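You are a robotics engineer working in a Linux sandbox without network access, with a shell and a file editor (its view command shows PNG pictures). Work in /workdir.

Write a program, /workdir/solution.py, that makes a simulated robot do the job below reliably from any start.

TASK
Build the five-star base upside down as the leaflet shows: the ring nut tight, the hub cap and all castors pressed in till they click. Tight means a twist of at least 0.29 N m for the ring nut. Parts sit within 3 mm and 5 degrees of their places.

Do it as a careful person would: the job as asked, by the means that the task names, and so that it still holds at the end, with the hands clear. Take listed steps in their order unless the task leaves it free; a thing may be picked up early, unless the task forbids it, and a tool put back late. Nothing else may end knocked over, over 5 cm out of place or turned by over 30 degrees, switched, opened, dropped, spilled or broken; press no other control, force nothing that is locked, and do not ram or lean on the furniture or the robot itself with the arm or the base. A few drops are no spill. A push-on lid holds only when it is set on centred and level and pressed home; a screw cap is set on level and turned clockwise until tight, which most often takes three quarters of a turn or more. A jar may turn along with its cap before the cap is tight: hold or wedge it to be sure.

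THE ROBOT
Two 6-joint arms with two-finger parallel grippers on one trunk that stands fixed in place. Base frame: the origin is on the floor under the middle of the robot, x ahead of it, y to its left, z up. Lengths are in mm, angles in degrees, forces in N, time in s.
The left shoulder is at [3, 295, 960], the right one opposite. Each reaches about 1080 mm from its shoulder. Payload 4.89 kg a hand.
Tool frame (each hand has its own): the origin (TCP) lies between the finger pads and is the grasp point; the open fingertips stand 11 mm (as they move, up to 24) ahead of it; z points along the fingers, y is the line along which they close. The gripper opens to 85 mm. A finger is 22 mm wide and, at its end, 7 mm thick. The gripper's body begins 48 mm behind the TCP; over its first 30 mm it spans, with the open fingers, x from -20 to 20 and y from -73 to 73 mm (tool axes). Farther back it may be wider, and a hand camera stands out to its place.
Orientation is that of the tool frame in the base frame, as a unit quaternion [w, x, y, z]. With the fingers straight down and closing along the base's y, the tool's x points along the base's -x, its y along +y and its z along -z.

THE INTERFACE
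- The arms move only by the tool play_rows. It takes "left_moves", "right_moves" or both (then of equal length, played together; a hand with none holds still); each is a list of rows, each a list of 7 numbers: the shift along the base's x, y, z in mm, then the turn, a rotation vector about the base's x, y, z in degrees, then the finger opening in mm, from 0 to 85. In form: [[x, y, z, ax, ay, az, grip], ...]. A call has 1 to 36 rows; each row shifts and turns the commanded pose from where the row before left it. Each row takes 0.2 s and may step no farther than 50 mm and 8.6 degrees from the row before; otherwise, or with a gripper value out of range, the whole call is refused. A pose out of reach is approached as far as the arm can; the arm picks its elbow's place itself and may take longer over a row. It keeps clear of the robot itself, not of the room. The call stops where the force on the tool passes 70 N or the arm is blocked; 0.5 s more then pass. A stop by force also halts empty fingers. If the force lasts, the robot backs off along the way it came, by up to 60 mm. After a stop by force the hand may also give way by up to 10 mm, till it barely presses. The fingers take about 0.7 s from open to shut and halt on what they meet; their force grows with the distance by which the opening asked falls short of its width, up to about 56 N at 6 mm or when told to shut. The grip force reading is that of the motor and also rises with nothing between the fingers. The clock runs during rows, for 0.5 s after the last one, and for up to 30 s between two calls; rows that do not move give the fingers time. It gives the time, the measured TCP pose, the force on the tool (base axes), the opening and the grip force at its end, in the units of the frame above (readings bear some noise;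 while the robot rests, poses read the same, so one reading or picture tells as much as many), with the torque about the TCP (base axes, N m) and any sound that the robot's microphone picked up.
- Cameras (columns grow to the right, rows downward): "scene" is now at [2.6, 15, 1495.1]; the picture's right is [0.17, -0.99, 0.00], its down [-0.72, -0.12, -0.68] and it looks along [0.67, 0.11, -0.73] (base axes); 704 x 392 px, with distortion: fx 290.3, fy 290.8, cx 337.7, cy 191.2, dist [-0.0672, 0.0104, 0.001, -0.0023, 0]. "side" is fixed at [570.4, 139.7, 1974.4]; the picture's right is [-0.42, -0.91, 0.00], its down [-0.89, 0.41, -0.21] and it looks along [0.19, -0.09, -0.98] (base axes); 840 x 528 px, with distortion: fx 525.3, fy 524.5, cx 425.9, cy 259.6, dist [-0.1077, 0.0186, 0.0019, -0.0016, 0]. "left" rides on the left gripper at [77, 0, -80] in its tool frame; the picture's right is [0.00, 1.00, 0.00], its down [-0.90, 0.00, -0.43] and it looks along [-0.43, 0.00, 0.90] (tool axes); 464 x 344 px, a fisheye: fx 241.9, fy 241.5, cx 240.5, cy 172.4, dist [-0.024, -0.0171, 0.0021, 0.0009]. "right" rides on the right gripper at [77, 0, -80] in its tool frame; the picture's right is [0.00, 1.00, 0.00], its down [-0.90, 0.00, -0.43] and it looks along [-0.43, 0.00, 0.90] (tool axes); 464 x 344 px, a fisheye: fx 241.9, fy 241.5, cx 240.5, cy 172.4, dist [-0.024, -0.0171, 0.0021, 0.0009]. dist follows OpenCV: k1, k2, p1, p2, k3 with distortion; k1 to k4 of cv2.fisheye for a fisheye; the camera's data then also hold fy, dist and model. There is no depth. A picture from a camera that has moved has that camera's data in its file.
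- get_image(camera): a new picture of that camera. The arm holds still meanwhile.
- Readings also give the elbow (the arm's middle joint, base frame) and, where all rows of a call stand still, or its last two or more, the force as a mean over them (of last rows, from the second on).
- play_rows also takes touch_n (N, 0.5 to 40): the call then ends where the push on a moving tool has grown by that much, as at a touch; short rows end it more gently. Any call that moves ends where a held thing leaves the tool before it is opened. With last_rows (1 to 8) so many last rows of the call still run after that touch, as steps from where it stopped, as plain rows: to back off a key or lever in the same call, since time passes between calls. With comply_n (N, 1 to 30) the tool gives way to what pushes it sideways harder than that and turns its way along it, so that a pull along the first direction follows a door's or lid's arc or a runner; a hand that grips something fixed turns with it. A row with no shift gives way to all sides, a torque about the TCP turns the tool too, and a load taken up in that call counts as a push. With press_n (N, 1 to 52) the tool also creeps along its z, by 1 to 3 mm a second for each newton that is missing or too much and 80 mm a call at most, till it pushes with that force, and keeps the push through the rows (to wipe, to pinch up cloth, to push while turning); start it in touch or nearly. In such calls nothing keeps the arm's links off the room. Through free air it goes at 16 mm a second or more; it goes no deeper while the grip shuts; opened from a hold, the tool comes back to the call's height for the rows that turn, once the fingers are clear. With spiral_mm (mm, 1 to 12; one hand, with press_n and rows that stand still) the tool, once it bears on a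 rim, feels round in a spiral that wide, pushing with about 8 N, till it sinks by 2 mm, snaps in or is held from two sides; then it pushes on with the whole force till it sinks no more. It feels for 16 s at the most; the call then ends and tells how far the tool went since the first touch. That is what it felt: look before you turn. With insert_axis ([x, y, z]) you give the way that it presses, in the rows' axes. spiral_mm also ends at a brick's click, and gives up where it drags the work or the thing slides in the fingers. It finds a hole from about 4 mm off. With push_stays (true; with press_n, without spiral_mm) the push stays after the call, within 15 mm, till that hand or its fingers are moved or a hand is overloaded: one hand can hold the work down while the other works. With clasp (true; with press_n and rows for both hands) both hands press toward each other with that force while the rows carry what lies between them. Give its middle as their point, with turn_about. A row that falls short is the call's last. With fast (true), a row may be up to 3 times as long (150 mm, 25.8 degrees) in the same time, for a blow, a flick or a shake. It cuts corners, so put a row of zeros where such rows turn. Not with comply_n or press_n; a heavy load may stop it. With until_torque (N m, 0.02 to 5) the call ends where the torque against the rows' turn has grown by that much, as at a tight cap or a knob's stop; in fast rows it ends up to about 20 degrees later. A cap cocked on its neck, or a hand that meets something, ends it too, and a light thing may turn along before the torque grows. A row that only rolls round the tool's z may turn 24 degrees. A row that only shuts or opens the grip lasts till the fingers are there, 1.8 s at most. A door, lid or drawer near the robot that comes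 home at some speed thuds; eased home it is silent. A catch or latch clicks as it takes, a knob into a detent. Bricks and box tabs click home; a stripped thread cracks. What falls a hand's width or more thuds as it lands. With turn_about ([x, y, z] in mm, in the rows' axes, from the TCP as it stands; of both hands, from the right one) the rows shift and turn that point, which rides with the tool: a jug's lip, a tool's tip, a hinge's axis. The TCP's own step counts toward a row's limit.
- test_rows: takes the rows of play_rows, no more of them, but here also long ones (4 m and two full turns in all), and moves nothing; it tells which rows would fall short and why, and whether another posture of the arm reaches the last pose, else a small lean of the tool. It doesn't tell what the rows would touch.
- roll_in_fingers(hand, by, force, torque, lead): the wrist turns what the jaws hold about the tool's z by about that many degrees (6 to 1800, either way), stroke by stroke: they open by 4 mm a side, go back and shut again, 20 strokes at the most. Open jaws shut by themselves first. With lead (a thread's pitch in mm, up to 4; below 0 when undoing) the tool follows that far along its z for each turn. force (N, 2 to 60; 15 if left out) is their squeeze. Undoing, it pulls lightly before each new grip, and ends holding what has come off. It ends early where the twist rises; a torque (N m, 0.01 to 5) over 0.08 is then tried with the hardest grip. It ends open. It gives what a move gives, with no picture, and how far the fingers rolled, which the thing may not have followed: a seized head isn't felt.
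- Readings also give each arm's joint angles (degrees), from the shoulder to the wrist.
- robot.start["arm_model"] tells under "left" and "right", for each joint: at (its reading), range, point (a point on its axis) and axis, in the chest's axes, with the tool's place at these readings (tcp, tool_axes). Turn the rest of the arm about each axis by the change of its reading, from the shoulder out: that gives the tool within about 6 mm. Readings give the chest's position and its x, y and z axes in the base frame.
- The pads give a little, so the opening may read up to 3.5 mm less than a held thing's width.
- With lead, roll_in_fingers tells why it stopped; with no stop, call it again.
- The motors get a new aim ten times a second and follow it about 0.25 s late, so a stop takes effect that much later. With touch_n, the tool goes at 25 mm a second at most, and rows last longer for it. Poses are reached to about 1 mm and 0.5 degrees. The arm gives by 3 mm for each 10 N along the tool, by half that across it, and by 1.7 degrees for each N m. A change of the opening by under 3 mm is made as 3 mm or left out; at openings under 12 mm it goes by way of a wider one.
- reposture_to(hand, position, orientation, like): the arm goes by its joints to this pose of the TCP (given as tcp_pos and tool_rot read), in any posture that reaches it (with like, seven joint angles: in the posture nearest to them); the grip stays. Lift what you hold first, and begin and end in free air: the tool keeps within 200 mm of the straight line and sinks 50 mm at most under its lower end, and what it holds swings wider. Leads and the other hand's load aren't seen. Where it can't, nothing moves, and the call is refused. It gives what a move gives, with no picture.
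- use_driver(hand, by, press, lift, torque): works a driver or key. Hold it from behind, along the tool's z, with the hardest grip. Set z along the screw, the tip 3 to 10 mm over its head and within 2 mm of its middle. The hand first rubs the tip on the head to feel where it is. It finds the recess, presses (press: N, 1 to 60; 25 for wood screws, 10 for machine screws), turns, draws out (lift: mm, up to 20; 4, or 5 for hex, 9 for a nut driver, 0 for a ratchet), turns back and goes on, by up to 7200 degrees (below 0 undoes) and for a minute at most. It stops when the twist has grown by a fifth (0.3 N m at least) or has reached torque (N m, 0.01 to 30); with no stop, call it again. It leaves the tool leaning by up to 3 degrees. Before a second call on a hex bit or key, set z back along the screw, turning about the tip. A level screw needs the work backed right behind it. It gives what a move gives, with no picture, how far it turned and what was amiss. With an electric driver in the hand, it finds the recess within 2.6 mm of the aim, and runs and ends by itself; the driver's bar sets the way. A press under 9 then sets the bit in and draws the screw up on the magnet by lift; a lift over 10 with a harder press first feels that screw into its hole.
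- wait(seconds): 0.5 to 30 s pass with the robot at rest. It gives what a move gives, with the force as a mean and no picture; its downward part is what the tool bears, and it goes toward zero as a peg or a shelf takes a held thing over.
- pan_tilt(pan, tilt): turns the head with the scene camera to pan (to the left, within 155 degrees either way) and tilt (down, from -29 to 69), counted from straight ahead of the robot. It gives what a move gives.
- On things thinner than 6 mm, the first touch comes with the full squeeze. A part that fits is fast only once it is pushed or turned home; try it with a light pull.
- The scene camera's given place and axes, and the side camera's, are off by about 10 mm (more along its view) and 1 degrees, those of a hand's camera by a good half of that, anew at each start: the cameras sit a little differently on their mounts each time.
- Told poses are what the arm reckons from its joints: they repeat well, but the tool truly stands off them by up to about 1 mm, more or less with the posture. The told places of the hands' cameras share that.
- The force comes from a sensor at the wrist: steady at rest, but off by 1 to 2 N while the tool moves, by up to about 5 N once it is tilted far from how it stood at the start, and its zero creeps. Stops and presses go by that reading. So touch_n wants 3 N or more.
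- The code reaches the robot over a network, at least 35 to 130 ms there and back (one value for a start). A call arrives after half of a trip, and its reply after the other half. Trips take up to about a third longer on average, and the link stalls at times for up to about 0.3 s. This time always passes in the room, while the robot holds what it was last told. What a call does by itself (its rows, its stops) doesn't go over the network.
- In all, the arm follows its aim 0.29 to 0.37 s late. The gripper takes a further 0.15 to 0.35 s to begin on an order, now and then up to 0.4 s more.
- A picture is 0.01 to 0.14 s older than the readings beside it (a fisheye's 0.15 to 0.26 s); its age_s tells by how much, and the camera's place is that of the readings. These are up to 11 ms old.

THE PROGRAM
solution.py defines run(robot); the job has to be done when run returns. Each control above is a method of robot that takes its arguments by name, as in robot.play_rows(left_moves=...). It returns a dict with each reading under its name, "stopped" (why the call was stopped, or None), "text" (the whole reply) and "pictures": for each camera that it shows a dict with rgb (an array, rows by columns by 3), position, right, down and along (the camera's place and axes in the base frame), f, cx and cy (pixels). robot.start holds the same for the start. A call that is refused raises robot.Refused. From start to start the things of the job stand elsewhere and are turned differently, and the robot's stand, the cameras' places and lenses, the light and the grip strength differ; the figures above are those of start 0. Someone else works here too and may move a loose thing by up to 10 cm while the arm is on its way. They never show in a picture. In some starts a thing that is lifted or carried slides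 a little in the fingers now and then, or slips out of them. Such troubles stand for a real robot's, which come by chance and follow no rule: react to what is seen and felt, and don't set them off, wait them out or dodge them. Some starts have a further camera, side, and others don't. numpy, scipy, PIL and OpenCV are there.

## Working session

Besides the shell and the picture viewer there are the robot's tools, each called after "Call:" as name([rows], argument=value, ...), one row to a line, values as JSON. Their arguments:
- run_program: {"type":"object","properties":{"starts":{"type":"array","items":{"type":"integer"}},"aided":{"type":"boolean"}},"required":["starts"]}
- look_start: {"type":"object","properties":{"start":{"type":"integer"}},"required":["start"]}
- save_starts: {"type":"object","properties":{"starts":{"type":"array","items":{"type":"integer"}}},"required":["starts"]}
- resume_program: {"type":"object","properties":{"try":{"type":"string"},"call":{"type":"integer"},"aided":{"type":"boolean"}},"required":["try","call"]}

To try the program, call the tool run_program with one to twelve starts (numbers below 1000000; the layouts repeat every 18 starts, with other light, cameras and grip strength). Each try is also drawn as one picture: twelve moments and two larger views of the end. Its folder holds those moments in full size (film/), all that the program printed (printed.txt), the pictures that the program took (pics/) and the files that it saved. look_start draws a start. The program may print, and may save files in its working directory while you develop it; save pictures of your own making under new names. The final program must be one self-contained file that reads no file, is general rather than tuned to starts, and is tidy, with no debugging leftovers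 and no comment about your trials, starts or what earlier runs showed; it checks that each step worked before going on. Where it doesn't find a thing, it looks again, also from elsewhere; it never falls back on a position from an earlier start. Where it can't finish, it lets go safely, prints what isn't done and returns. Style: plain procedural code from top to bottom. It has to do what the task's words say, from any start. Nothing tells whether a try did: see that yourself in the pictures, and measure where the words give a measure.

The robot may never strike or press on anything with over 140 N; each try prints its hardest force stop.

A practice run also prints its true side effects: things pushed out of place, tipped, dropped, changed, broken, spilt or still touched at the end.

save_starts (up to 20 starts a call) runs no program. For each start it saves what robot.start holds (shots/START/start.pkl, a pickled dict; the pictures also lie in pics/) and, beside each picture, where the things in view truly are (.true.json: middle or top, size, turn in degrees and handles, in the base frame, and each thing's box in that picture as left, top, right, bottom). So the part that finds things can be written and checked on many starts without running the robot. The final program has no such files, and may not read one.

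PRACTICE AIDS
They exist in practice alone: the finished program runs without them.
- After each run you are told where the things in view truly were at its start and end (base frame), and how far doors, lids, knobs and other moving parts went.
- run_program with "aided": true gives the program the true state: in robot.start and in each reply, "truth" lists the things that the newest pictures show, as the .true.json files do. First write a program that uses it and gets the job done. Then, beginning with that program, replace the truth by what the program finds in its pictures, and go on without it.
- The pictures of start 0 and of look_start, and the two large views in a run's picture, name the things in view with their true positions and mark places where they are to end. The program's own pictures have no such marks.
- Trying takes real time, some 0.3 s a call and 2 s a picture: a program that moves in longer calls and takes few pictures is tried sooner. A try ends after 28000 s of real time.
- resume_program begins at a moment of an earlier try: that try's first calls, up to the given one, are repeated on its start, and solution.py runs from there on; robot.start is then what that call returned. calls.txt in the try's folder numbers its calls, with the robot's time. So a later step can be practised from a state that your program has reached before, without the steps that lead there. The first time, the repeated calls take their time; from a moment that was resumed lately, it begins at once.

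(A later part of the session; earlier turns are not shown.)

Call:
run_program(starts=[80,81,83,85,86,87,88,89,90,1009,20018,300011])

```text
start 80: the program ran to its end; ended at 1055 s after 482 calls; force stops 0; side effects: none; picture: runs/025_start80/film.png
truly, at the start (base frame, mm): star base hub middle [779.0, 215.0, 777.0], turned -70.0 degrees; star base leg middle [668.0, 801.0, 764.0], turned 0.0 degrees; castor bush middle [594.0, -150.0, 762.0], turned 90.0 degrees; star base leg middle [668.0, 739.0, 764.0], turned 0.0 degrees; castor bush middle [550.0, -178.0, 753.0], turned 88.0 degrees; star base leg middle [668.0, 677.0, 764.0], turned 0.0 degrees; castor bush middle [559.0, 2.0, 753.0], turned -47.0 degrees; star base leg middle [668.0, 615.0, 764.0], turned 0.0 degrees; castor bush middle [739.0, -252.0, 762.0], turned 100.0 degrees; star base leg middle [668.0, 553.0, 764.0], turned 0.0 degrees; castor bush middle [858.0, -312.0, 750.0], turned -107.0 degrees; clamp plate middle [879.0, 759.0, 758.0], turned -90.0 degrees; soft tread castor middle [637.0, 7.0, 762.0], turned -180.0 degrees; soft tread castor middle [576.0, -92.0, 771.0], turned 40.0 degrees; soft tread castor middle [588.0, -317.0, 771.0], turned -88.0 degrees; soft tread castor middle [788.0, -16.0, 768.0], turned 91.0 degrees
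truly, at the end (base frame, mm): star base hub middle [699.0, 276.0, 777.0], turned -91.0 degrees; star base leg middle [589.0, 199.0, 755.0], turned -145.0 degrees; castor bush middle [769.0, 494.0, 763.0], turned -168.0 degrees; star base leg middle [590.0, 356.0, 755.0], turned 144.0 degrees; castor bush middle [512.0, 145.0, 763.0], turned 101.0 degrees; star base leg middle [738.0, 148.0, 755.0], turned -73.0 degrees; castor bush middle [765.0, 58.0, 763.0], turned -35.0 degrees; star base leg middle [740.0, 404.0, 755.0], turned 72.0 degrees; castor bush middle [514.0, 411.0, 763.0], turned 120.0 degrees; star base leg middle [833.0, 275.0, 755.0], turned -1.0 degrees; castor bush middle [927.0, 273.0, 763.0], turned -78.0 degrees; clamp plate middle [698.0, 277.0, 779.0], turned -121.0 degrees; soft tread castor middle [502.0, 159.0, 797.0], turned 126.0 degrees; soft tread castor middle [927.0, 291.0, 797.0], turned 89.0 degrees; soft tread castor middle [765.0, 511.0, 797.0], turned 102.0 degrees; soft tread castor middle [774.0, 74.0, 797.0], turned 62.0 degrees
Mishap: the castor slipped out of the fingers.
The base is built.

start 81: the program ran to its end; ended at 1247 s after 566 calls; force stops 0; side effects: none; picture: runs/025_start81/film.png
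truly, at the start (base frame, mm): star base hub middle [918.0, 172.0, 777.0], turned -68.0 degrees; star base leg middle [774.0, 765.0, 764.0], turned 0.0 degrees; castor bush middle [777.0, -202.0, 762.0], turned -133.0 degrees; star base leg middle [774.0, 703.0, 764.0], turned 0.0 degrees; castor bush middle [659.0, -42.0, 753.0], turned 142.0 degrees; star base leg middle [774.0, 641.0, 764.0], turned 0.0 degrees; castor bush middle [652.0, -148.0, 753.0], turned -125.0 degrees; star base leg middle [774.0, 579.0, 764.0], turned 0.0 degrees; castor bush middle [671.0, -324.0, 753.0], turned -28.0 degrees; star base leg middle [774.0, 517.0, 764.0], turned 0.0 degrees; castor bush middle [705.0, -394.0, 750.0], turned -177.0 degrees; clamp plate middle [985.0, 723.0, 758.0], turned -90.0 degrees; soft tread castor middle [781.0, -50.0, 762.0], turned -149.0 degrees; soft tread castor middle [835.0, -154.0, 771.0], turned 109.0 degrees; soft tread castor middle [862.0, -338.0, 771.0], turned -80.0 degrees; soft tread castor middle [966.0, -49.0, 762.0], turned -120.0 degrees
truly, at the end (base frame, mm): star base hub middle [800.0, 211.0, 777.0], turned -79.0 degrees; star base leg middle [678.0, 266.0, 755.0], turned 156.0 degrees; castor bush middle [912.0, 12.0, 763.0], turned -103.0 degrees; star base leg middle [711.0, 111.0, 755.0], turned -131.0 degrees; castor bush middle [1025.0, 254.0, 763.0], turned 108.0 degrees; star base leg middle [815.0, 344.0, 755.0], turned 84.0 degrees; castor bush middle [649.0, 40.0, 763.0], turned -124.0 degrees; star base leg middle [866.0, 94.0, 755.0], turned -61.0 degrees; castor bush middle [592.0, 305.0, 763.0], turned 25.0 degrees; star base leg middle [932.0, 237.0, 755.0], turned 11.0 degrees; castor bush middle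 [825.0, 437.0, 763.0], turned 155.0 degrees; clamp plate middle [800.0, 211.0, 779.0], turned -109.0 degrees; soft tread castor middle [657.0, 56.0, 797.0], turned 64.0 degrees; soft tread castor middle [827.0, 455.0, 797.0], turned 84.0 degrees; soft tread castor middle [581.0, 319.0, 797.0], turned 127.0 degrees; soft tread castor middle [912.0, 30.0, 797.0], turned 91.0 degrees
Mishap: the bush slipped out of the fingers.
The base is built.

start 83: the program ran to its end; ended at 983 s after 454 calls; force stops 0; side effects: none; picture: runs/025_start83/film.png
truly, at the start (base frame, mm): star base hub middle [918.0, 152.0, 777.0], turned -75.0 degrees; star base leg middle [809.0, 730.0, 764.0], turned 0.0 degrees; castor bush middle [730.0, -139.0, 762.0], turned 65.0 degrees; star base leg middle [809.0, 668.0, 764.0], turned 0.0 degrees; castor bush middle [898.0, -91.0, 753.0], turned -105.0 degrees; star base leg middle [809.0, 606.0, 764.0], turned 0.0 degrees; castor bush middle [707.0, -197.0, 753.0], turned 67.0 degrees; star base leg middle [809.0, 544.0, 764.0], turned 0.0 degrees; castor bush middle [808.0, -317.0, 762.0], turned -104.0 degrees; star base leg middle [809.0, 482.0, 764.0], turned 0.0 degrees; castor bush middle [735.0, -432.0, 750.0], turned -165.0 degrees; clamp plate middle [1020.0, 688.0, 758.0], turned -90.0 degrees; soft tread castor middle [800.0, -49.0, 762.0], turned 22.0 degrees; soft tread castor middle [831.0, -121.0, 771.0], turned -117.0 degrees; soft tread castor middle [823.0, -418.0, 768.0], turned 57.0 degrees; soft tread castor middle [971.0, -73.0, 762.0], turned 125.0 degrees
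truly, at the end (base frame, mm): star base hub middle [820.0, 184.0, 777.0], turned -87.0 degrees; star base leg middle [705.0, 254.0, 755.0], turned 149.0 degrees; castor bush middle [625.0, 303.0, 763.0], turned 99.0 degrees; star base leg middle [954.0, 194.0, 755.0], turned 5.0 degrees; castor bush middle [904.0, -28.0, 763.0], turned -89.0 degrees; star base leg middle [718.0, 97.0, 755.0], turned -139.0 degrees; castor bush middle [874.0, 405.0, 763.0], turned 102.0 degrees; star base leg middle [852.0, 314.0, 755.0], turned 76.0 degrees; castor bush middle [647.0, 35.0, 763.0], turned -83.0 degrees; star base leg middle [870.0, 59.0, 755.0], turned -68.0 degrees; castor bush middle [1047.0, 201.0, 763.0], turned -125.0 degrees; clamp plate middle [819.0, 184.0, 779.0], turned 140.0 degrees; soft tread castor middle [902.0, -11.0, 797.0], turned 98.0 degrees; soft tread castor middle [873.0, 423.0, 797.0], turned 92.0 degrees; soft tread castor middle [1050.0, 219.0, 797.0], turned 80.0 degrees; soft tread castor middle [625.0, 320.0, 797.0], turned 89.0 degrees
The base is built.

start 85: the program ran to its end; ended at 930 s after 443 calls; force stops 0; side effects: none; picture: runs/025_start85/film.png
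truly, at the start (base frame, mm): star base hub middle [869.0, 142.0, 777.0], turned -92.0 degrees; star base leg middle [739.0, 730.0, 764.0], turned 0.0 degrees; castor bush middle [670.0, -151.0, 762.0], turned 55.0 degrees; star base leg middle [739.0, 668.0, 764.0], turned 0.0 degrees; castor bush middle [815.0, -112.0, 762.0], turned -83.0 degrees; star base leg middle [739.0, 606.0, 764.0], turned 0.0 degrees; castor bush middle [734.0, -109.0, 762.0], turned 66.0 degrees; star base leg middle [739.0, 544.0, 764.0], turned 0.0 degrees; castor bush middle [675.0, -310.0, 762.0], turned 85.0 degrees; star base leg middle [739.0, 482.0, 764.0], turned 0.0 degrees; castor bush middle [621.0, -345.0, 753.0], turned 57.0 degrees; clamp plate middle [950.0, 688.0, 758.0], turned -90.0 degrees; soft tread castor middle [612.0, -93.0, 762.0], turned -110.0 degrees; soft tread castor middle [724.0, -221.0, 771.0], turned -81.0 degrees; soft tread castor middle [854.0, -392.0, 771.0], turned -35.0 degrees; soft tread castor middle [946.0, -75.0, 762.0], turned 82.0 degrees
truly, at the end (base frame, mm): star base hub middle [768.0, 165.0, 777.0], turned -81.0 degrees; star base leg middle [647.0, 223.0, 755.0], turned 155.0 degrees; castor bush middle [609.0, 1.0, 763.0], turned 66.0 degrees; star base leg middle [674.0, 69.0, 755.0], turned -134.0 degrees; castor bush middle [562.0, 264.0, 763.0], turned -53.0 degrees; star base leg middle [786.0, 298.0, 755.0], turned 82.0 degrees; castor bush middle [799.0, 391.0, 763.0], turned 109.0 degrees; star base leg middle [831.0, 47.0, 755.0], turned -62.0 degrees; castor bush middle [993.0, 203.0, 763.0], turned 103.0 degrees; star base leg middle [900.0, 187.0, 755.0], turned 10.0 degrees; castor bush middle [875.0, -37.0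, 763.0], turned 76.0 degrees; clamp plate middle [767.0, 165.0, 779.0], turned -128.0 degrees; soft tread castor middle [998.0, 220.0, 797.0], turned 71.0 degrees; soft tread castor middle [801.0, 409.0, 797.0], turned 83.0 degrees; soft tread castor middle [604.0, 18.0, 797.0], turned 107.0 degrees; soft tread castor middle [885.0, -21.0, 797.0], turned 58.0 degrees
Mishap: the castor slipped out of the fingers.
The base is built.

start 86: the program ran to its end; ended at 967 s after 413 calls; force stops 0; side effects: none; picture: runs/025_start86/film.png
truly, at the start (base frame, mm): star base hub middle [920.0, 256.0, 777.0], turned -56.0 degrees; star base leg middle [774.0, 836.0, 764.0], turned 0.0 degrees; castor bush middle [651.0, 10.0, 753.0], turned 140.0 degrees; star base leg middle [774.0, 774.0, 764.0], turned 0.0 degrees; castor bush middle [678.0, 65.0, 753.0], turned -56.0 degrees; star base leg middle [774.0, 712.0, 764.0], turned 0.0 degrees; castor bush middle [657.0, -120.0, 753.0], turned -64.0 degrees; star base leg middle [774.0, 650.0, 764.0], turned 0.0 degrees; castor bush middle [752.0, -298.0, 762.0], turned -32.0 degrees; star base leg middle [774.0, 588.0, 764.0], turned 0.0 degrees; castor bush middle [905.0, -277.0, 762.0], turned 157.0 degrees; clamp plate middle [985.0, 794.0, 758.0], turned -90.0 degrees; soft tread castor middle [779.0, -70.0, 771.0], turned -177.0 degrees; soft tread castor middle [745.0, -133.0, 771.0], turned 152.0 degrees; soft tread castor middle [834.0, -301.0, 771.0], turned -23.0 degrees; soft tread castor middle [961.0, -8.0, 767.0], turned 3.0 degrees
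truly, at the end (base frame, mm): star base hub middle [800.0, 280.0, 777.0], turned -82.0 degrees; star base leg middle [681.0, 343.0, 755.0], turned 152.0 degrees; castor bush middle [598.0, 387.0, 763.0], turned -178.0 degrees; star base leg middle [704.0, 187.0, 755.0], turned -136.0 degrees; castor bush middle [838.0, 506.0, 763.0], turned -18.0 degrees; star base leg middle [822.0, 413.0, 755.0], turned 81.0 degrees; castor bush middle [636.0, 122.0, 763.0], turned -45.0 degrees; star base leg middle [859.0, 160.0, 755.0], turned -64.0 degrees; castor bush middle [1026.0, 313.0, 763.0], turned 30.0 degrees; star base leg middle [933.0, 300.0, 755.0], turned 8.0 degrees; castor bush middle [901.0, 76.0, 763.0], turned -176.0 degrees; clamp plate middle [800.0, 280.0, 779.0], turned 97.0 degrees; soft tread castor middle [1028.0, 331.0, 797.0], turned 84.0 degrees; soft tread castor middle [835.0, 523.0, 797.0], turned 97.0 degrees; soft tread castor middle [588.0, 401.0, 797.0], turned 123.0 degrees; soft tread castor middle [653.0, 117.0, 797.0], turned -17.0 degrees
The base is built.

start 87: the program ran to its end; ended at 859 s after 413 calls; force stops 0; side effects: none; picture: runs/025_start87/film.png
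truly, at the start (base frame, mm): star base hub middle [812.0, 127.0, 777.0], turned -94.0 degrees; star base leg middle [703.0, 695.0, 764.0], turned 0.0 degrees; castor bush middle [788.0, -151.0, 762.0], turned 51.0 degrees; star base leg middle [703.0, 633.0, 764.0], turned 0.0 degrees; castor bush middle [698.0, -243.0, 762.0], turned 115.0 degrees; star base leg middle [703.0, 571.0, 764.0], turned 0.0 degrees; castor bush middle [752.0, -82.0, 753.0], turned -16.0 degrees; star base leg middle [703.0, 509.0, 764.0], turned 0.0 degrees; castor bush middle [626.0, -430.0, 762.0], turned 141.0 degrees; star base leg middle [703.0, 447.0, 764.0], turned 0.0 degrees; castor bush middle [689.0, -421.0, 762.0], turned -28.0 degrees; clamp plate middle [914.0, 653.0, 758.0], turned -90.0 degrees; soft tread castor middle [713.0, -127.0, 769.0], turned 127.0 degrees; soft tread castor middle [592.0, -123.0, 767.0], turned 125.0 degrees; soft tread castor middle [746.0, -383.0, 789.0], turned 43.0 degrees; soft tread castor middle [853.0, -126.0, 769.0], turned -151.0 degrees
truly, at the end (base frame, mm): star base hub middle [736.0, 159.0, 777.0], turned -75.0 degrees; star base leg middle [610.0, 205.0, 755.0], turned 160.0 degrees; castor bush middle [862.0, -32.0, 763.0], turned 51.0 degrees; star base leg middle [653.0, 53.0, 755.0], turned -128.0 degrees; castor bush middle [522.0, 238.0, 763.0], turned 152.0 degrees; star base leg middle [742.0, 293.0, 755.0], turned 88.0 degrees; castor bush middle [746.0, 387.0, 763.0], turned -54.0 degrees; star base leg middle [810.0, 47.0, 755.0], turned -57.0 degrees; castor bush middle [595.0, -21.0, 763.0], turned 179.0 degrees; star base leg middle [866.0, 195.0, 755.0], turned 16.0 degrees; castor bush middle [956.0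, 220.0, 763.0], turned 14.0 degrees; clamp plate middle [737.0, 159.0, 779.0], turned -138.0 degrees; soft tread castor middle [960.0, 238.0, 797.0], turned 76.0 degrees; soft tread castor middle [589.0, -4.0, 797.0], turned 112.0 degrees; soft tread castor middle [535.0, 249.0, 797.0], turned 41.0 degrees; soft tread castor middle [861.0, -14.0, 797.0], turned 94.0 degrees
Mishap: the part wasn't between the fingers.
The base is built.

start 88: the program ran to its end; ended at 890 s after 396 calls; force stops 0; side effects: none; picture: runs/025_start88/film.png
truly, at the start (base frame, mm): star base hub middle [873.0, 182.0, 777.0], turned -60.0 degrees; star base leg middle [739.0, 730.0, 764.0], turned 0.0 degrees; castor bush middle [663.0, -71.0, 753.0], turned 53.0 degrees; star base leg middle [739.0, 668.0, 764.0], turned 0.0 degrees; castor bush middle [653.0, -247.0, 762.0], turned -160.0 degrees; star base leg middle [739.0, 606.0, 764.0], turned 0.0 degrees; castor bush middle [742.0, -81.0, 753.0], turned -89.0 degrees; star base leg middle [739.0, 544.0, 764.0], turned 0.0 degrees; castor bush middle [827.0, -313.0, 762.0], turned 7.0 degrees; star base leg middle [739.0, 482.0, 764.0], turned 0.0 degrees; castor bush middle [636.0, -301.0, 753.0], turned 101.0 degrees; clamp plate middle [950.0, 688.0, 758.0], turned -90.0 degrees; soft tread castor middle [788.0, -196.0, 771.0], turned 88.0 degrees; soft tread castor middle [678.0, -187.0, 771.0], turned 157.0 degrees; soft tread castor middle [649.0, -419.0, 762.0], turned -18.0 degrees; soft tread castor middle [923.0, -87.0, 762.0], turned 80.0 degrees
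truly, at the end (base frame, mm): star base hub middle [785.0, 186.0, 777.0], turned -64.0 degrees; star base leg middle [653.0, 210.0, 755.0], turned 169.0 degrees; castor bush middle [680.0, -17.0, 763.0], turned 52.0 degrees; star base leg middle [723.0, 66.0, 755.0], turned -117.0 degrees; castor bush middle [989.0, 288.0, 763.0], turned -160.0 degrees; star base leg middle [765.0, 318.0, 755.0], turned 98.0 degrees; castor bush middle [752.0, 411.0, 763.0], turned -56.0 degrees; star base leg middle [879.0, 90.0, 755.0], turned -45.0 degrees; castor bush middle [945.0, 23.0, 763.0], turned 3.0 degrees; star base leg middle [904.0, 245.0, 755.0], turned 27.0 degrees; castor bush middle [561.0, 227.0, 763.0], turned 155.0 degrees; clamp plate middle [785.0, 185.0, 779.0], turned -126.0 degrees; soft tread castor middle [749.0, 429.0, 797.0], turned 99.0 degrees; soft tread castor middle [550.0, 241.0, 797.0], turned 125.0 degrees; soft tread castor middle [940.0, 40.0, 797.0], turned 105.0 degrees; soft tread castor middle [994.0, 304.0, 797.0], turned 71.0 degrees
The base is built.

start 89: the program ran to its end; ended at 887 s after 407 calls; force stops 0; side effects: none; picture: runs/025_start89/film.png
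truly, at the start (base frame, mm): star base hub middle [891.0, 217.0, 777.0], turned -114.0 degrees; star base leg middle [774.0, 765.0, 764.0], turned 0.0 degrees; castor bush middle [858.0, -6.0, 753.0], turned -150.0 degrees; star base leg middle [774.0, 703.0, 764.0], turned 0.0 degrees; castor bush middle [770.0, -81.0, 762.0], turned 22.0 degrees; star base leg middle [774.0, 641.0, 764.0], turned 0.0 degrees; castor bush middle [792.0, -21.0, 753.0], turned -42.0 degrees; star base leg middle [774.0, 579.0, 764.0], turned 0.0 degrees; castor bush middle [779.0, -284.0, 762.0], turned 29.0 degrees; star base leg middle [774.0, 517.0, 764.0], turned 0.0 degrees; castor bush middle [727.0, -252.0, 762.0], turned -93.0 degrees; clamp plate middle [985.0, 723.0, 758.0], turned -90.0 degrees; soft tread castor middle [822.0, -169.0, 771.0], turned -149.0 degrees; soft tread castor middle [675.0, -17.0, 762.0], turned -42.0 degrees; soft tread castor middle [851.0, -366.0, 771.0], turned -96.0 degrees; soft tread castor middle [929.0, -66.0, 771.0], turned -142.0 degrees
truly, at the end (base frame, mm): star base hub middle [800.0, 211.0, 777.0], turned -81.0 degrees; star base leg middle [680.0, 272.0, 755.0], turned 154.0 degrees; castor bush middle [904.0, 8.0, 763.0], turned 176.0 degrees; star base leg middle [706.0, 116.0, 755.0], turned -135.0 degrees; castor bush middle [596.0, 313.0, 763.0], turned 64.0 degrees; star base leg middle [820.0, 344.0, 755.0], turned 81.0 degrees; castor bush middle [834.0, 437.0, 763.0], turned -13.0 degrees; star base leg middle [933.0, 233.0, 755.0], turned 9.0 degrees; castor bush middle [640.0, 49.0, 763.0], turned 50.0 degrees; star base leg middle [861.0, 92.0, 755.0], turned -63.0 degrees; castor bush middle [1025.0, 248.0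, 763.0], turned -29.0 degrees; clamp plate middle [800.0, 212.0, 779.0], turned -114.0 degrees; soft tread castor middle [832.0, 455.0, 797.0], turned 97.0 degrees; soft tread castor middle [648.0, 65.0, 797.0], turned 61.0 degrees; soft tread castor middle [586.0, 328.0, 797.0], turned 124.0 degrees; soft tread castor middle [1031.0, 265.0, 797.0], turned 70.0 degrees
The base is built.

start 90: the program ran to its end; ended at 828 s after 384 calls; force stops 0; side effects: none; picture: runs/025_start90/film.png
truly, at the start (base frame, mm): star base hub middle [852.0, 80.0, 777.0], turned -78.0 degrees; star base leg middle [739.0, 659.0, 764.0], turned 0.0 degrees; castor bush middle [663.0, -198.0, 762.0], turned 6.0 degrees; star base leg middle [739.0, 597.0, 764.0], turned 0.0 degrees; castor bush middle [690.0, -310.0, 762.0], turned -124.0 degrees; star base leg middle [739.0, 535.0, 764.0], turned 0.0 degrees; castor bush middle [608.0, -295.0, 753.0], turned 108.0 degrees; star base leg middle [739.0, 473.0, 764.0], turned 0.0 degrees; castor bush middle [730.0, -465.0, 762.0], turned 151.0 degrees; star base leg middle [739.0, 411.0, 764.0], turned 0.0 degrees; castor bush middle [713.0, -355.0, 762.0], turned -17.0 degrees; clamp plate middle [950.0, 617.0, 758.0], turned -90.0 degrees; soft tread castor middle [776.0, -201.0, 789.0], turned 4.0 degrees; soft tread castor middle [793.0, -313.0, 789.0], turned -146.0 degrees; soft tread castor middle [887.0, -443.0, 771.0], turned 143.0 degrees; soft tread castor middle [895.0, -152.0, 765.0], turned -50.0 degrees
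truly, at the end (base frame, mm): star base hub middle [765.0, 116.0, 777.0], turned -86.0 degrees; star base leg middle [650.0, 187.0, 755.0], turned 148.0 degrees; castor bush middle [819.0, 338.0, 763.0], turned 31.0 degrees; star base leg middle [662.0, 30.0, 755.0], turned -140.0 degrees; castor bush middle [991.0, 133.0, 763.0], turned -60.0 degrees; star base leg middle [796.0, 247.0, 755.0], turned 76.0 degrees; castor bush middle [591.0, -31.0, 763.0], turned 132.0 degrees; star base leg middle [814.0, -8.0, 755.0], turned -68.0 degrees; castor bush middle [571.0, 236.0, 763.0], turned -161.0 degrees; star base leg middle [898.0, 126.0, 755.0], turned 4.0 degrees; castor bush middle [849.0, -95.0, 763.0], turned -28.0 degrees; clamp plate middle [765.0, 116.0, 779.0], turned -115.0 degrees; soft tread castor middle [583.0, 248.0, 797.0], turned 43.0 degrees; soft tread castor middle [606.0, -24.0, 797.0], turned 25.0 degrees; soft tread castor middle [995.0, 150.0, 797.0], turned 80.0 degrees; soft tread castor middle [847.0, -78.0, 797.0], turned 97.0 degrees
The base is built.

start 1009: the program ran to its end; ended at 1000 s after 429 calls; force stops 0; side effects: none; picture: runs/025_start1009/film.png
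truly, at the start (base frame, mm): star base hub middle [813.0, 196.0, 777.0], turned -74.0 degrees; star base leg middle [703.0, 765.0, 764.0], turned 0.0 degrees; castor bush middle [712.0, -78.0, 762.0], turned -50.0 degrees; star base leg middle [703.0, 703.0, 764.0], turned 0.0 degrees; castor bush middle [637.0, -158.0, 762.0], turned -58.0 degrees; star base leg middle [703.0, 641.0, 764.0], turned 0.0 degrees; castor bush middle [614.0, -74.0, 762.0], turned -84.0 degrees; star base leg middle [703.0, 579.0, 764.0], turned 0.0 degrees; castor bush middle [717.0, -308.0, 762.0], turned 119.0 degrees; star base leg middle [632.0, 447.0, 761.0], turned -57.0 degrees; castor bush middle [653.0, -291.0, 762.0], turned 163.0 degrees; clamp plate middle [914.0, 723.0, 758.0], turned -90.0 degrees; soft tread castor middle [788.0, -149.0, 771.0], turned -78.0 degrees; soft tread castor middle [692.0, -194.0, 771.0], turned -4.0 degrees; soft tread castor middle [817.0, -354.0, 771.0], turned 89.0 degrees; soft tread castor middle [886.0, -87.0, 767.0], turned 159.0 degrees
truly, at the end (base frame, mm): star base hub middle [731.0, 199.0, 777.0], turned -80.0 degrees; star base leg middle [638.0, 102.0, 755.0], turned -134.0 degrees; castor bush middle [763.0, 425.0, 763.0], turned -15.0 degrees; star base leg middle [750.0, 332.0, 755.0], turned 82.0 degrees; castor bush middle [525.0, 297.0, 763.0], turned -18.0 degrees; star base leg middle [793.0, 81.0, 755.0], turned -62.0 degrees; castor bush middle [573.0, 34.0, 763.0], turned -88.0 degrees; star base leg middle [863.0, 223.0, 755.0], turned 10.0 degrees; castor bush middle [955.0, 239.0, 763.0], turned 106.0 degrees; star base leg middle [610.0, 257.0, 755.0], turned 155.0 degrees; castor bush middle [837.0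, -3.0, 763.0], turned 127.0 degrees; clamp plate middle [731.0, 200.0, 779.0], turned -125.0 degrees; soft tread castor middle [760.0, 443.0, 797.0], turned 97.0 degrees; soft tread castor middle [512.0, 309.0, 797.0], turned 140.0 degrees; soft tread castor middle [961.0, 256.0, 797.0], turned 70.0 degrees; soft tread castor middle [846.0, 13.0, 797.0], turned 59.0 degrees
The base is built.

start 20018: the program ran to its end; ended at 941 s after 410 calls; force stops 0; side effects: none; picture: runs/025_start20018/film.png
truly, at the start (base frame, mm): star base hub middle [881.0, 151.0, 777.0], turned -119.0 degrees; star base leg middle [739.0, 730.0, 764.0], turned 0.0 degrees; castor bush middle [677.0, -256.0, 762.0], turned 128.0 degrees; star base leg middle [739.0, 668.0, 764.0], turned 0.0 degrees; castor bush middle [702.0, -165.0, 762.0], turned -22.0 degrees; star base leg middle [739.0, 606.0, 764.0], turned 0.0 degrees; castor bush middle [768.0, -46.0, 753.0], turned -67.0 degrees; star base leg middle [739.0, 544.0, 764.0], turned 0.0 degrees; castor bush middle [729.0, -305.0, 762.0], turned -9.0 degrees; star base leg middle [662.0, 387.0, 755.0], turned 136.0 degrees; castor bush middle [665.0, -363.0, 762.0], turned -56.0 degrees; clamp plate middle [950.0, 688.0, 758.0], turned -90.0 degrees; soft tread castor middle [622.0, -100.0, 762.0], turned 163.0 degrees; soft tread castor middle [788.0, -192.0, 771.0], turned -9.0 degrees; soft tread castor middle [890.0, -387.0, 771.0], turned -5.0 degrees; soft tread castor middle [933.0, -105.0, 763.0], turned -82.0 degrees
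truly, at the end (base frame, mm): star base hub middle [773.0, 173.0, 777.0], turned -88.0 degrees; star base leg middle [669.0, 89.0, 755.0], turned -141.0 degrees; castor bush middle [1000.0, 184.0, 763.0], turned 99.0 degrees; star base leg middle [809.0, 303.0, 755.0], turned 75.0 degrees; castor bush middle [834.0, 394.0, 763.0], turned 71.0 degrees; star base leg middle [820.0, 48.0, 755.0], turned -69.0 degrees; castor bush middle [582.0, 298.0, 763.0], turned -38.0 degrees; star base leg middle [907.0, 180.0, 755.0], turned 3.0 degrees; castor bush middle [596.0, 29.0, 763.0], turned 8.0 degrees; star base leg middle [660.0, 247.0, 755.0], turned 147.0 degrees; castor bush middle [854.0, -40.0, 763.0], turned -38.0 degrees; clamp plate middle [773.0, 173.0, 779.0], turned -135.0 degrees; soft tread castor middle [833.0, 412.0, 797.0], turned 90.0 degrees; soft tread castor middle [1001.0, 166.0, 797.0], turned -88.0 degrees; soft tread castor middle [582.0, 316.0, 797.0], turned 89.0 degrees; soft tread castor middle [852.0, -22.0, 797.0], turned 97.0 degrees
The base is built.

start 300011: the program ran to its end; ended at 876 s after 408 calls; force stops 0; side effects: none; picture: runs/025_start300011/film.png
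truly, at the start (base frame, mm): star base hub middle [791.0, 230.0, 777.0], turned -80.0 degrees; star base leg middle [668.0, 801.0, 764.0], turned 0.0 degrees; castor bush middle [550.0, 25.0, 753.0], turned 72.0 degrees; star base leg middle [668.0, 739.0, 764.0], turned 0.0 degrees; castor bush middle [622.0, 25.0, 753.0], turned 135.0 degrees; star base leg middle [668.0, 677.0, 764.0], turned 0.0 degrees; castor bush middle [551.0, -154.0, 753.0], turned -97.0 degrees; star base leg middle [668.0, 615.0, 764.0], turned 0.0 degrees; castor bush middle [621.0, -195.0, 762.0], turned 49.0 degrees; star base leg middle [668.0, 553.0, 764.0], turned 0.0 degrees; castor bush middle [642.0, -252.0, 762.0], turned -153.0 degrees; clamp plate middle [879.0, 759.0, 758.0], turned -90.0 degrees; soft tread castor middle [671.0, -45.0, 771.0], turned 134.0 degrees; soft tread castor middle [702.0, -132.0, 771.0], turned -147.0 degrees; soft tread castor middle [769.0, -335.0, 772.0], turned -39.0 degrees; soft tread castor middle [860.0, -11.0, 762.0], turned 173.0 degrees
truly, at the end (base frame, mm): star base hub middle [686.0, 257.0, 777.0], turned -82.0 degrees; star base leg middle [566.0, 318.0, 755.0], turned 153.0 degrees; castor bush middle [724.0, 482.0, 763.0], turned 125.0 degrees; star base leg middle [590.0, 163.0, 755.0], turned -136.0 degrees; castor bush middle [523.0, 97.0, 763.0], turned 139.0 degrees; star base leg middle [708.0, 389.0, 755.0], turned 80.0 degrees; castor bush middle [787.0, 52.0, 763.0], turned -87.0 degrees; star base leg middle [745.0, 136.0, 755.0], turned -64.0 degrees; castor bush middle [482.0, 361.0, 763.0], turned 26.0 degrees; star base leg middle [818.0, 277.0, 755.0], turned 9.0 degrees; castor bush middle [911.0, 292.0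, 763.0], turned -121.0 degrees; clamp plate middle [686.0, 257.0, 779.0], turned -127.0 degrees; soft tread castor middle [913.0, 309.0, 797.0], turned 85.0 degrees; soft tread castor middle [490.0, 377.0, 797.0], turned 65.0 degrees; soft tread castor middle [783.0, 70.0, 797.0], turned 102.0 degrees; soft tread castor middle [722.0, 500.0, 797.0], turned 97.0 degrees
The base is built.
```

```bash
cd /workdir && md5sum solution.py && ls runs/025_start80 runs/025_start80/film | head -40 && sed -n '1,4p' runs/025_start80/calls.txt | cut -c1-300 && grep -n "until_torque\|snap" runs/025_start80/calls.txt | cut -c1-260 | head -12; python3 - <<'E'
import glob,cv2,numpy as np
ims=[]
for s in [80,81,83,85,86,87,88,89,90,1009,20018,300011]:
    im=cv2.imread(f'/workdir/runs/025_start{s}/film.png')
    f=sorted(glob.glob(f'/workdir/runs/025_start{s}/film/*'))
    print(s,[x.split('/')[-1] for x in f[-3:]],cv2.imread(f[-1]).shape)
E
```

```text
3a4c760335166614251956d512cd461d  solution.py
runs/025_start80:
calls.txt
film
film.png
pics
printed.txt
solution.py

runs/025_start80/film:
00_0s.png
01_41s.png
02_88s.png
03_129s.png
04_184s.png
05_244s.png
06_341s.png
07_425s.png
08_587s.png
09_811s.png
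10_911s.png
11_1055s.png
1 2.4 s play_rows
2 4.7 s play_rows
3 4.8 s get_image
4 6.7 s play_rows
80 ['09_811s.png', '10_911s.png', '11_1055s.png'] (400, 640, 3)
81 ['09_951s.png', '10_1116s.png', '11_1247s.png'] (400, 640, 3)
83 ['09_753s.png', '10_883s.png', '11_983s.png'] (400, 640, 3)
85 ['09_631s.png', '10_877s.png', '11_930s.png'] (400, 640, 3)
86 ['09_633s.png', '10_874s.png', '11_967s.png'] (400, 640, 3)
87 ['09_543s.png', '10_755s.png', '11_859s.png'] (400, 640, 3)
88 ['09_616s.png', '10_805s.png', '11_890s.png'] (400, 640, 3)
89 ['09_589s.png', '10_817s.png', '11_887s.png'] (400, 640, 3)
90 ['09_573s.png', '10_785s.png', '11_828s.png'] (400, 640, 3)
1009 ['09_735s.png', '10_865s.png', '11_1000s.png'] (400, 640, 3)
20018 ['09_650s.png', '10_854s.png', '11_941s.png'] (400, 640, 3)
300011 ['09_583s.png', '10_799s.png', '11_876s.png'] (400, 640, 3)
```

```bash
cd /workdir && python3 - <<'E'
import glob,cv2,numpy as np
ims=[]
for s in [80,81,83,85,86,87,88,89,90,1009,20018,300011]:
    im=cv2.imread(sorted(glob.glob(f'/workdir/runs/025_start{s}/film/*'))[-1])
    c=cv2.resize(im[50:270,170:450],None,fx=1.75,fy=1.75,interpolation=cv2.INTER_CUBIC)
    cv2.putText(c,str(s),(5,22),0,0.7,(0,255,255),2); ims.append(c)
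cv2.imwrite('tmp/ends.png',np.vstack([np.hstack(ims[i:i+4]) for i in (0,4,8)]))
E
python3 - <<'E'
import numpy as np
# end truths of the final wave: hub x, y, turn; bushes; plate
T={80:((699,276,-91),[(769,494),(512,145),(765,58),(514,411),(927,273)],(698,277)),
81:((800,211,-79),[(912,12),(1025,254),(649,40),(592,305),(825,437)],(800,211)),
83:((820,184,-87),[(625,303),(904,-28),(874,405),(647,35),(1047,201)],(819,184)),
85:((768,165,-81),[(609,1),(562,264),(799,391),(993,203),(875,-37)],(767,165)),
86:((800,280,-82),[(598,387),(838,506),(636,122),(1026,313),(901,76)],(800,280)),
87:((736,159,-75),[(862,-32),(522,238),(746,387),(595,-21),(956,220)],(737,159)),
88:((785,186,-64),[(680,-17),(989,288),(752,411),(945,23),(561,227)],(785,185)),
89:((800,211,-81),[(904,8),(596,313),(834,437),(640,49),(1025,248)],(800,212)),
90:((765,116,-86),[(819,338),(991,133),(591,-31),(571,236),(849,-95)],(765,116)),
1009:((731,199,-80),[(763,425),(525,297),(573,34),(955,239),(837,-3)],(731,200)),
20018:((773,173,-88),[(1000,184),(834,394),(582,298),(596,29),(854,-40)],(773,173)),
300011:((686,257,-82),[(724,482),(523,97),(787,52),(482,361),(911,292)],(686,257))}
L={80:[(589,199),(590,356),(738,148),(740,404),(833,275)],81:[(678,266),(711,111),(815,344),(866,94),(932,237)],
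83:[(705,254),(954,194),(718,97),(852,314),(870,59)],85:[(647,223),(674,69),(786,298),(831,47),(900,187)],
86:[(681,343),(704,187),(822,413),(859,160),(933,300)],87:[(610,205),(653,53),(742,293),(810,47),(866,195)],
88:[(653,210),(723,66),(765,318),(879,90),(904,245)],89:[(680,272),(706,116),(820,344),(861,92),(933,233)],
90:[(650,187),(662,30),(796,247),(814,-8),(898,126)],1009:[(638,102),(750,332),(793,81),(863,223),(610,257)],
20018:[(669,89),(809,303),(820,48),(907,180),(660,247)],300011:[(566,318),(590,163),(708,389),(745,136),(818,277)]}
for s,((x,y,a),B,P) in T.items():
    ang=np.radians(a+90+72*np.arange(5)); u=np.c_[np.cos(ang),np.sin(ang)]
    off=lambda pts,r:[round(float(np.linalg.norm(np.array([x,y])+r*u-p,axis=1).min()),1) for p in pts]
    print(s,'leg middles off',off(L[s],134),'leg tips off',off(B,228.5),'plate',round(float(np.hypot(P[0]-x,P[1]-y)),1))
E
```

```text
80 leg middles off [0.3, 2.1, 0.2, 2.9, 1.3] leg tips off [4.8, 0.2, 1.0, 3.6, 1.1] plate 1.4
81 leg middles off [1.7, 3.1, 1.3, 1.1, 0.6] leg tips off [1.5, 0.9, 6.2, 2.7, 3.0] plate 0.0
83 leg middles off [4.0, 3.0, 3.4, 2.7, 2.0] leg tips off [6.4, 2.5, 5.1, 6.9, 5.2] plate 1.0
85 leg middles off [3.3, 1.5, 3.0, 2.6, 1.1] leg tips off [3.5, 5.3, 4.8, 2.4, 3.6] plate 1.0
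86 leg middles off [0.7, 0.4, 1.6, 0.5, 1.4] leg tips off [0.4, 1.9, 0.8, 1.2, 1.6] plate 0.0
87 leg middles off [2.2, 2.3, 1.0, 1.1, 1.4] leg tips off [1.7, 3.0, 2.0, 3.7, 2.0] plate 1.0
88 leg middles off [0.7, 1.9, 1.5, 1.0, 1.5] leg tips off [2.6, 2.3, 1.8, 1.9, 1.7] plate 1.0
89 leg middles off [0.6, 0.8, 1.2, 0.4, 1.2] leg tips off [0.7, 1.8, 1.8, 1.6, 1.4] plate 1.0
90 leg middles off [1.4, 0.4, 1.7, 1.2, 0.9] leg tips off [1.3, 2.2, 1.0, 1.1, 1.8] plate 0.0
1009 leg middles off [0.6, 0.5, 1.0, 0.7, 0.9] leg tips off [0.3, 2.3, 1.0, 1.1, 1.3] plate 1.0
20018 leg middles off [2.2, 1.5, 1.5, 2.3, 2.1] leg tips off [3.3, 2.4, 3.2, 4.5, 3.3] plate 0.0
300011 leg middles off [2.5, 1.0, 1.3, 0.6, 1.5] leg tips off [1.7, 1.9, 0.9, 4.0, 3.4] plate 0.0
```

View /workdir/tmp/ends.png

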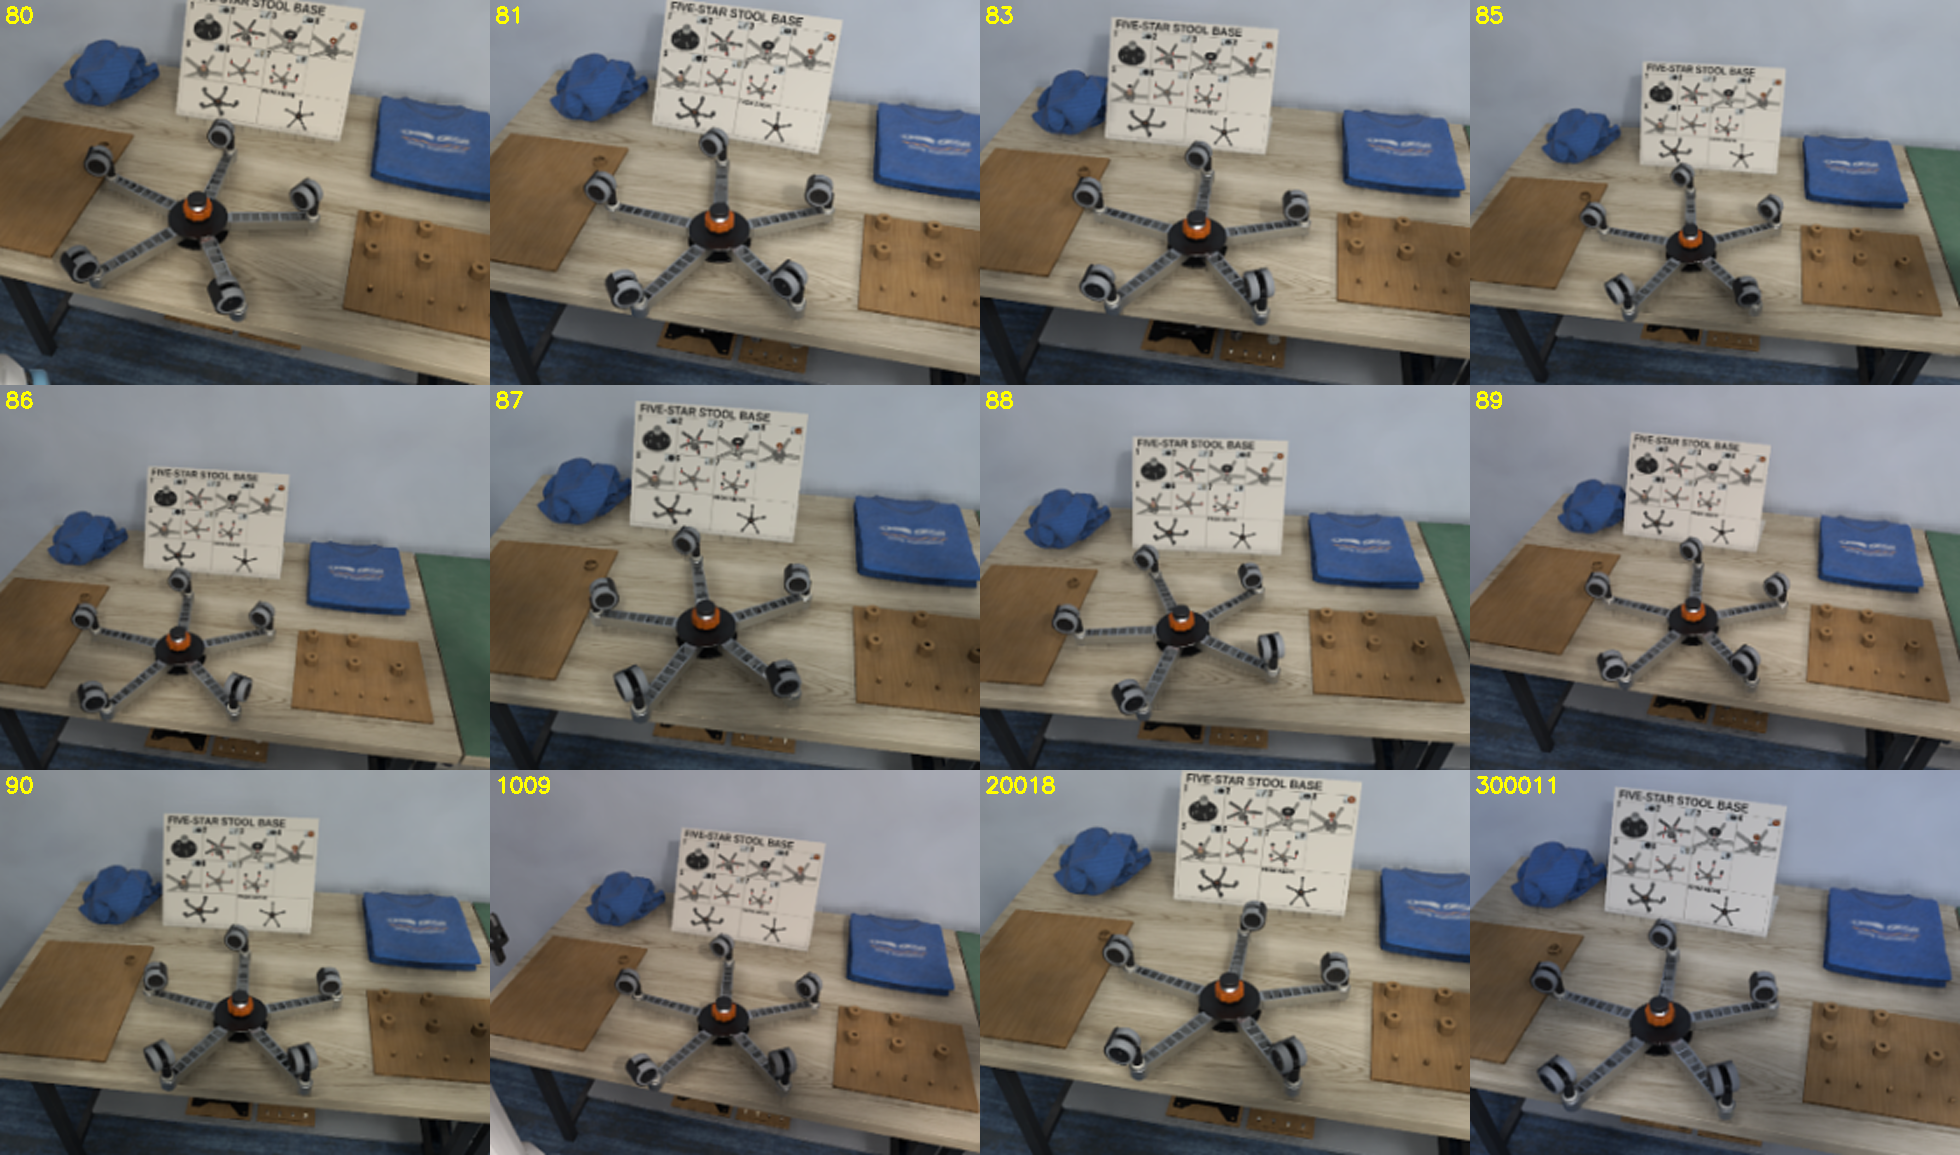

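```bash
cd /workdir; ls; ls src; wc -l src/*; md5sum solution.py; ls -t runs | head -30
```

```text
__pycache__
dev
pics
runs
shots
solution.py
src
start0
tmp
a_geometry.py
b_vision.py
c_finding.py
d_planning.py
e_moving.py
f_keeping.py
g_building.py
z_debug.py
  267 src/a_geometry.py
  168 src/b_vision.py
  273 src/c_finding.py
  386 src/d_planning.py
  168 src/e_moving.py
  162 src/f_keeping.py
  362 src/g_building.py
  130 src/z_debug.py
 1916 total
3a4c760335166614251956d512cd461d  solution.py
025_start81
025_start80
025_start1009
025_start86
025_start85
025_start20018
025_start83
025_start88
025_start300011
025_start87
025_start89
025_start90
024_start76
024_start68
024_start84
024_start74
024_start78
024_start70
024_start71
024_start73
024_start79
024_start67
024_start69
024_start72
023_start66
023_start50
022_start66
022_start75
022_start62
022_start65
```

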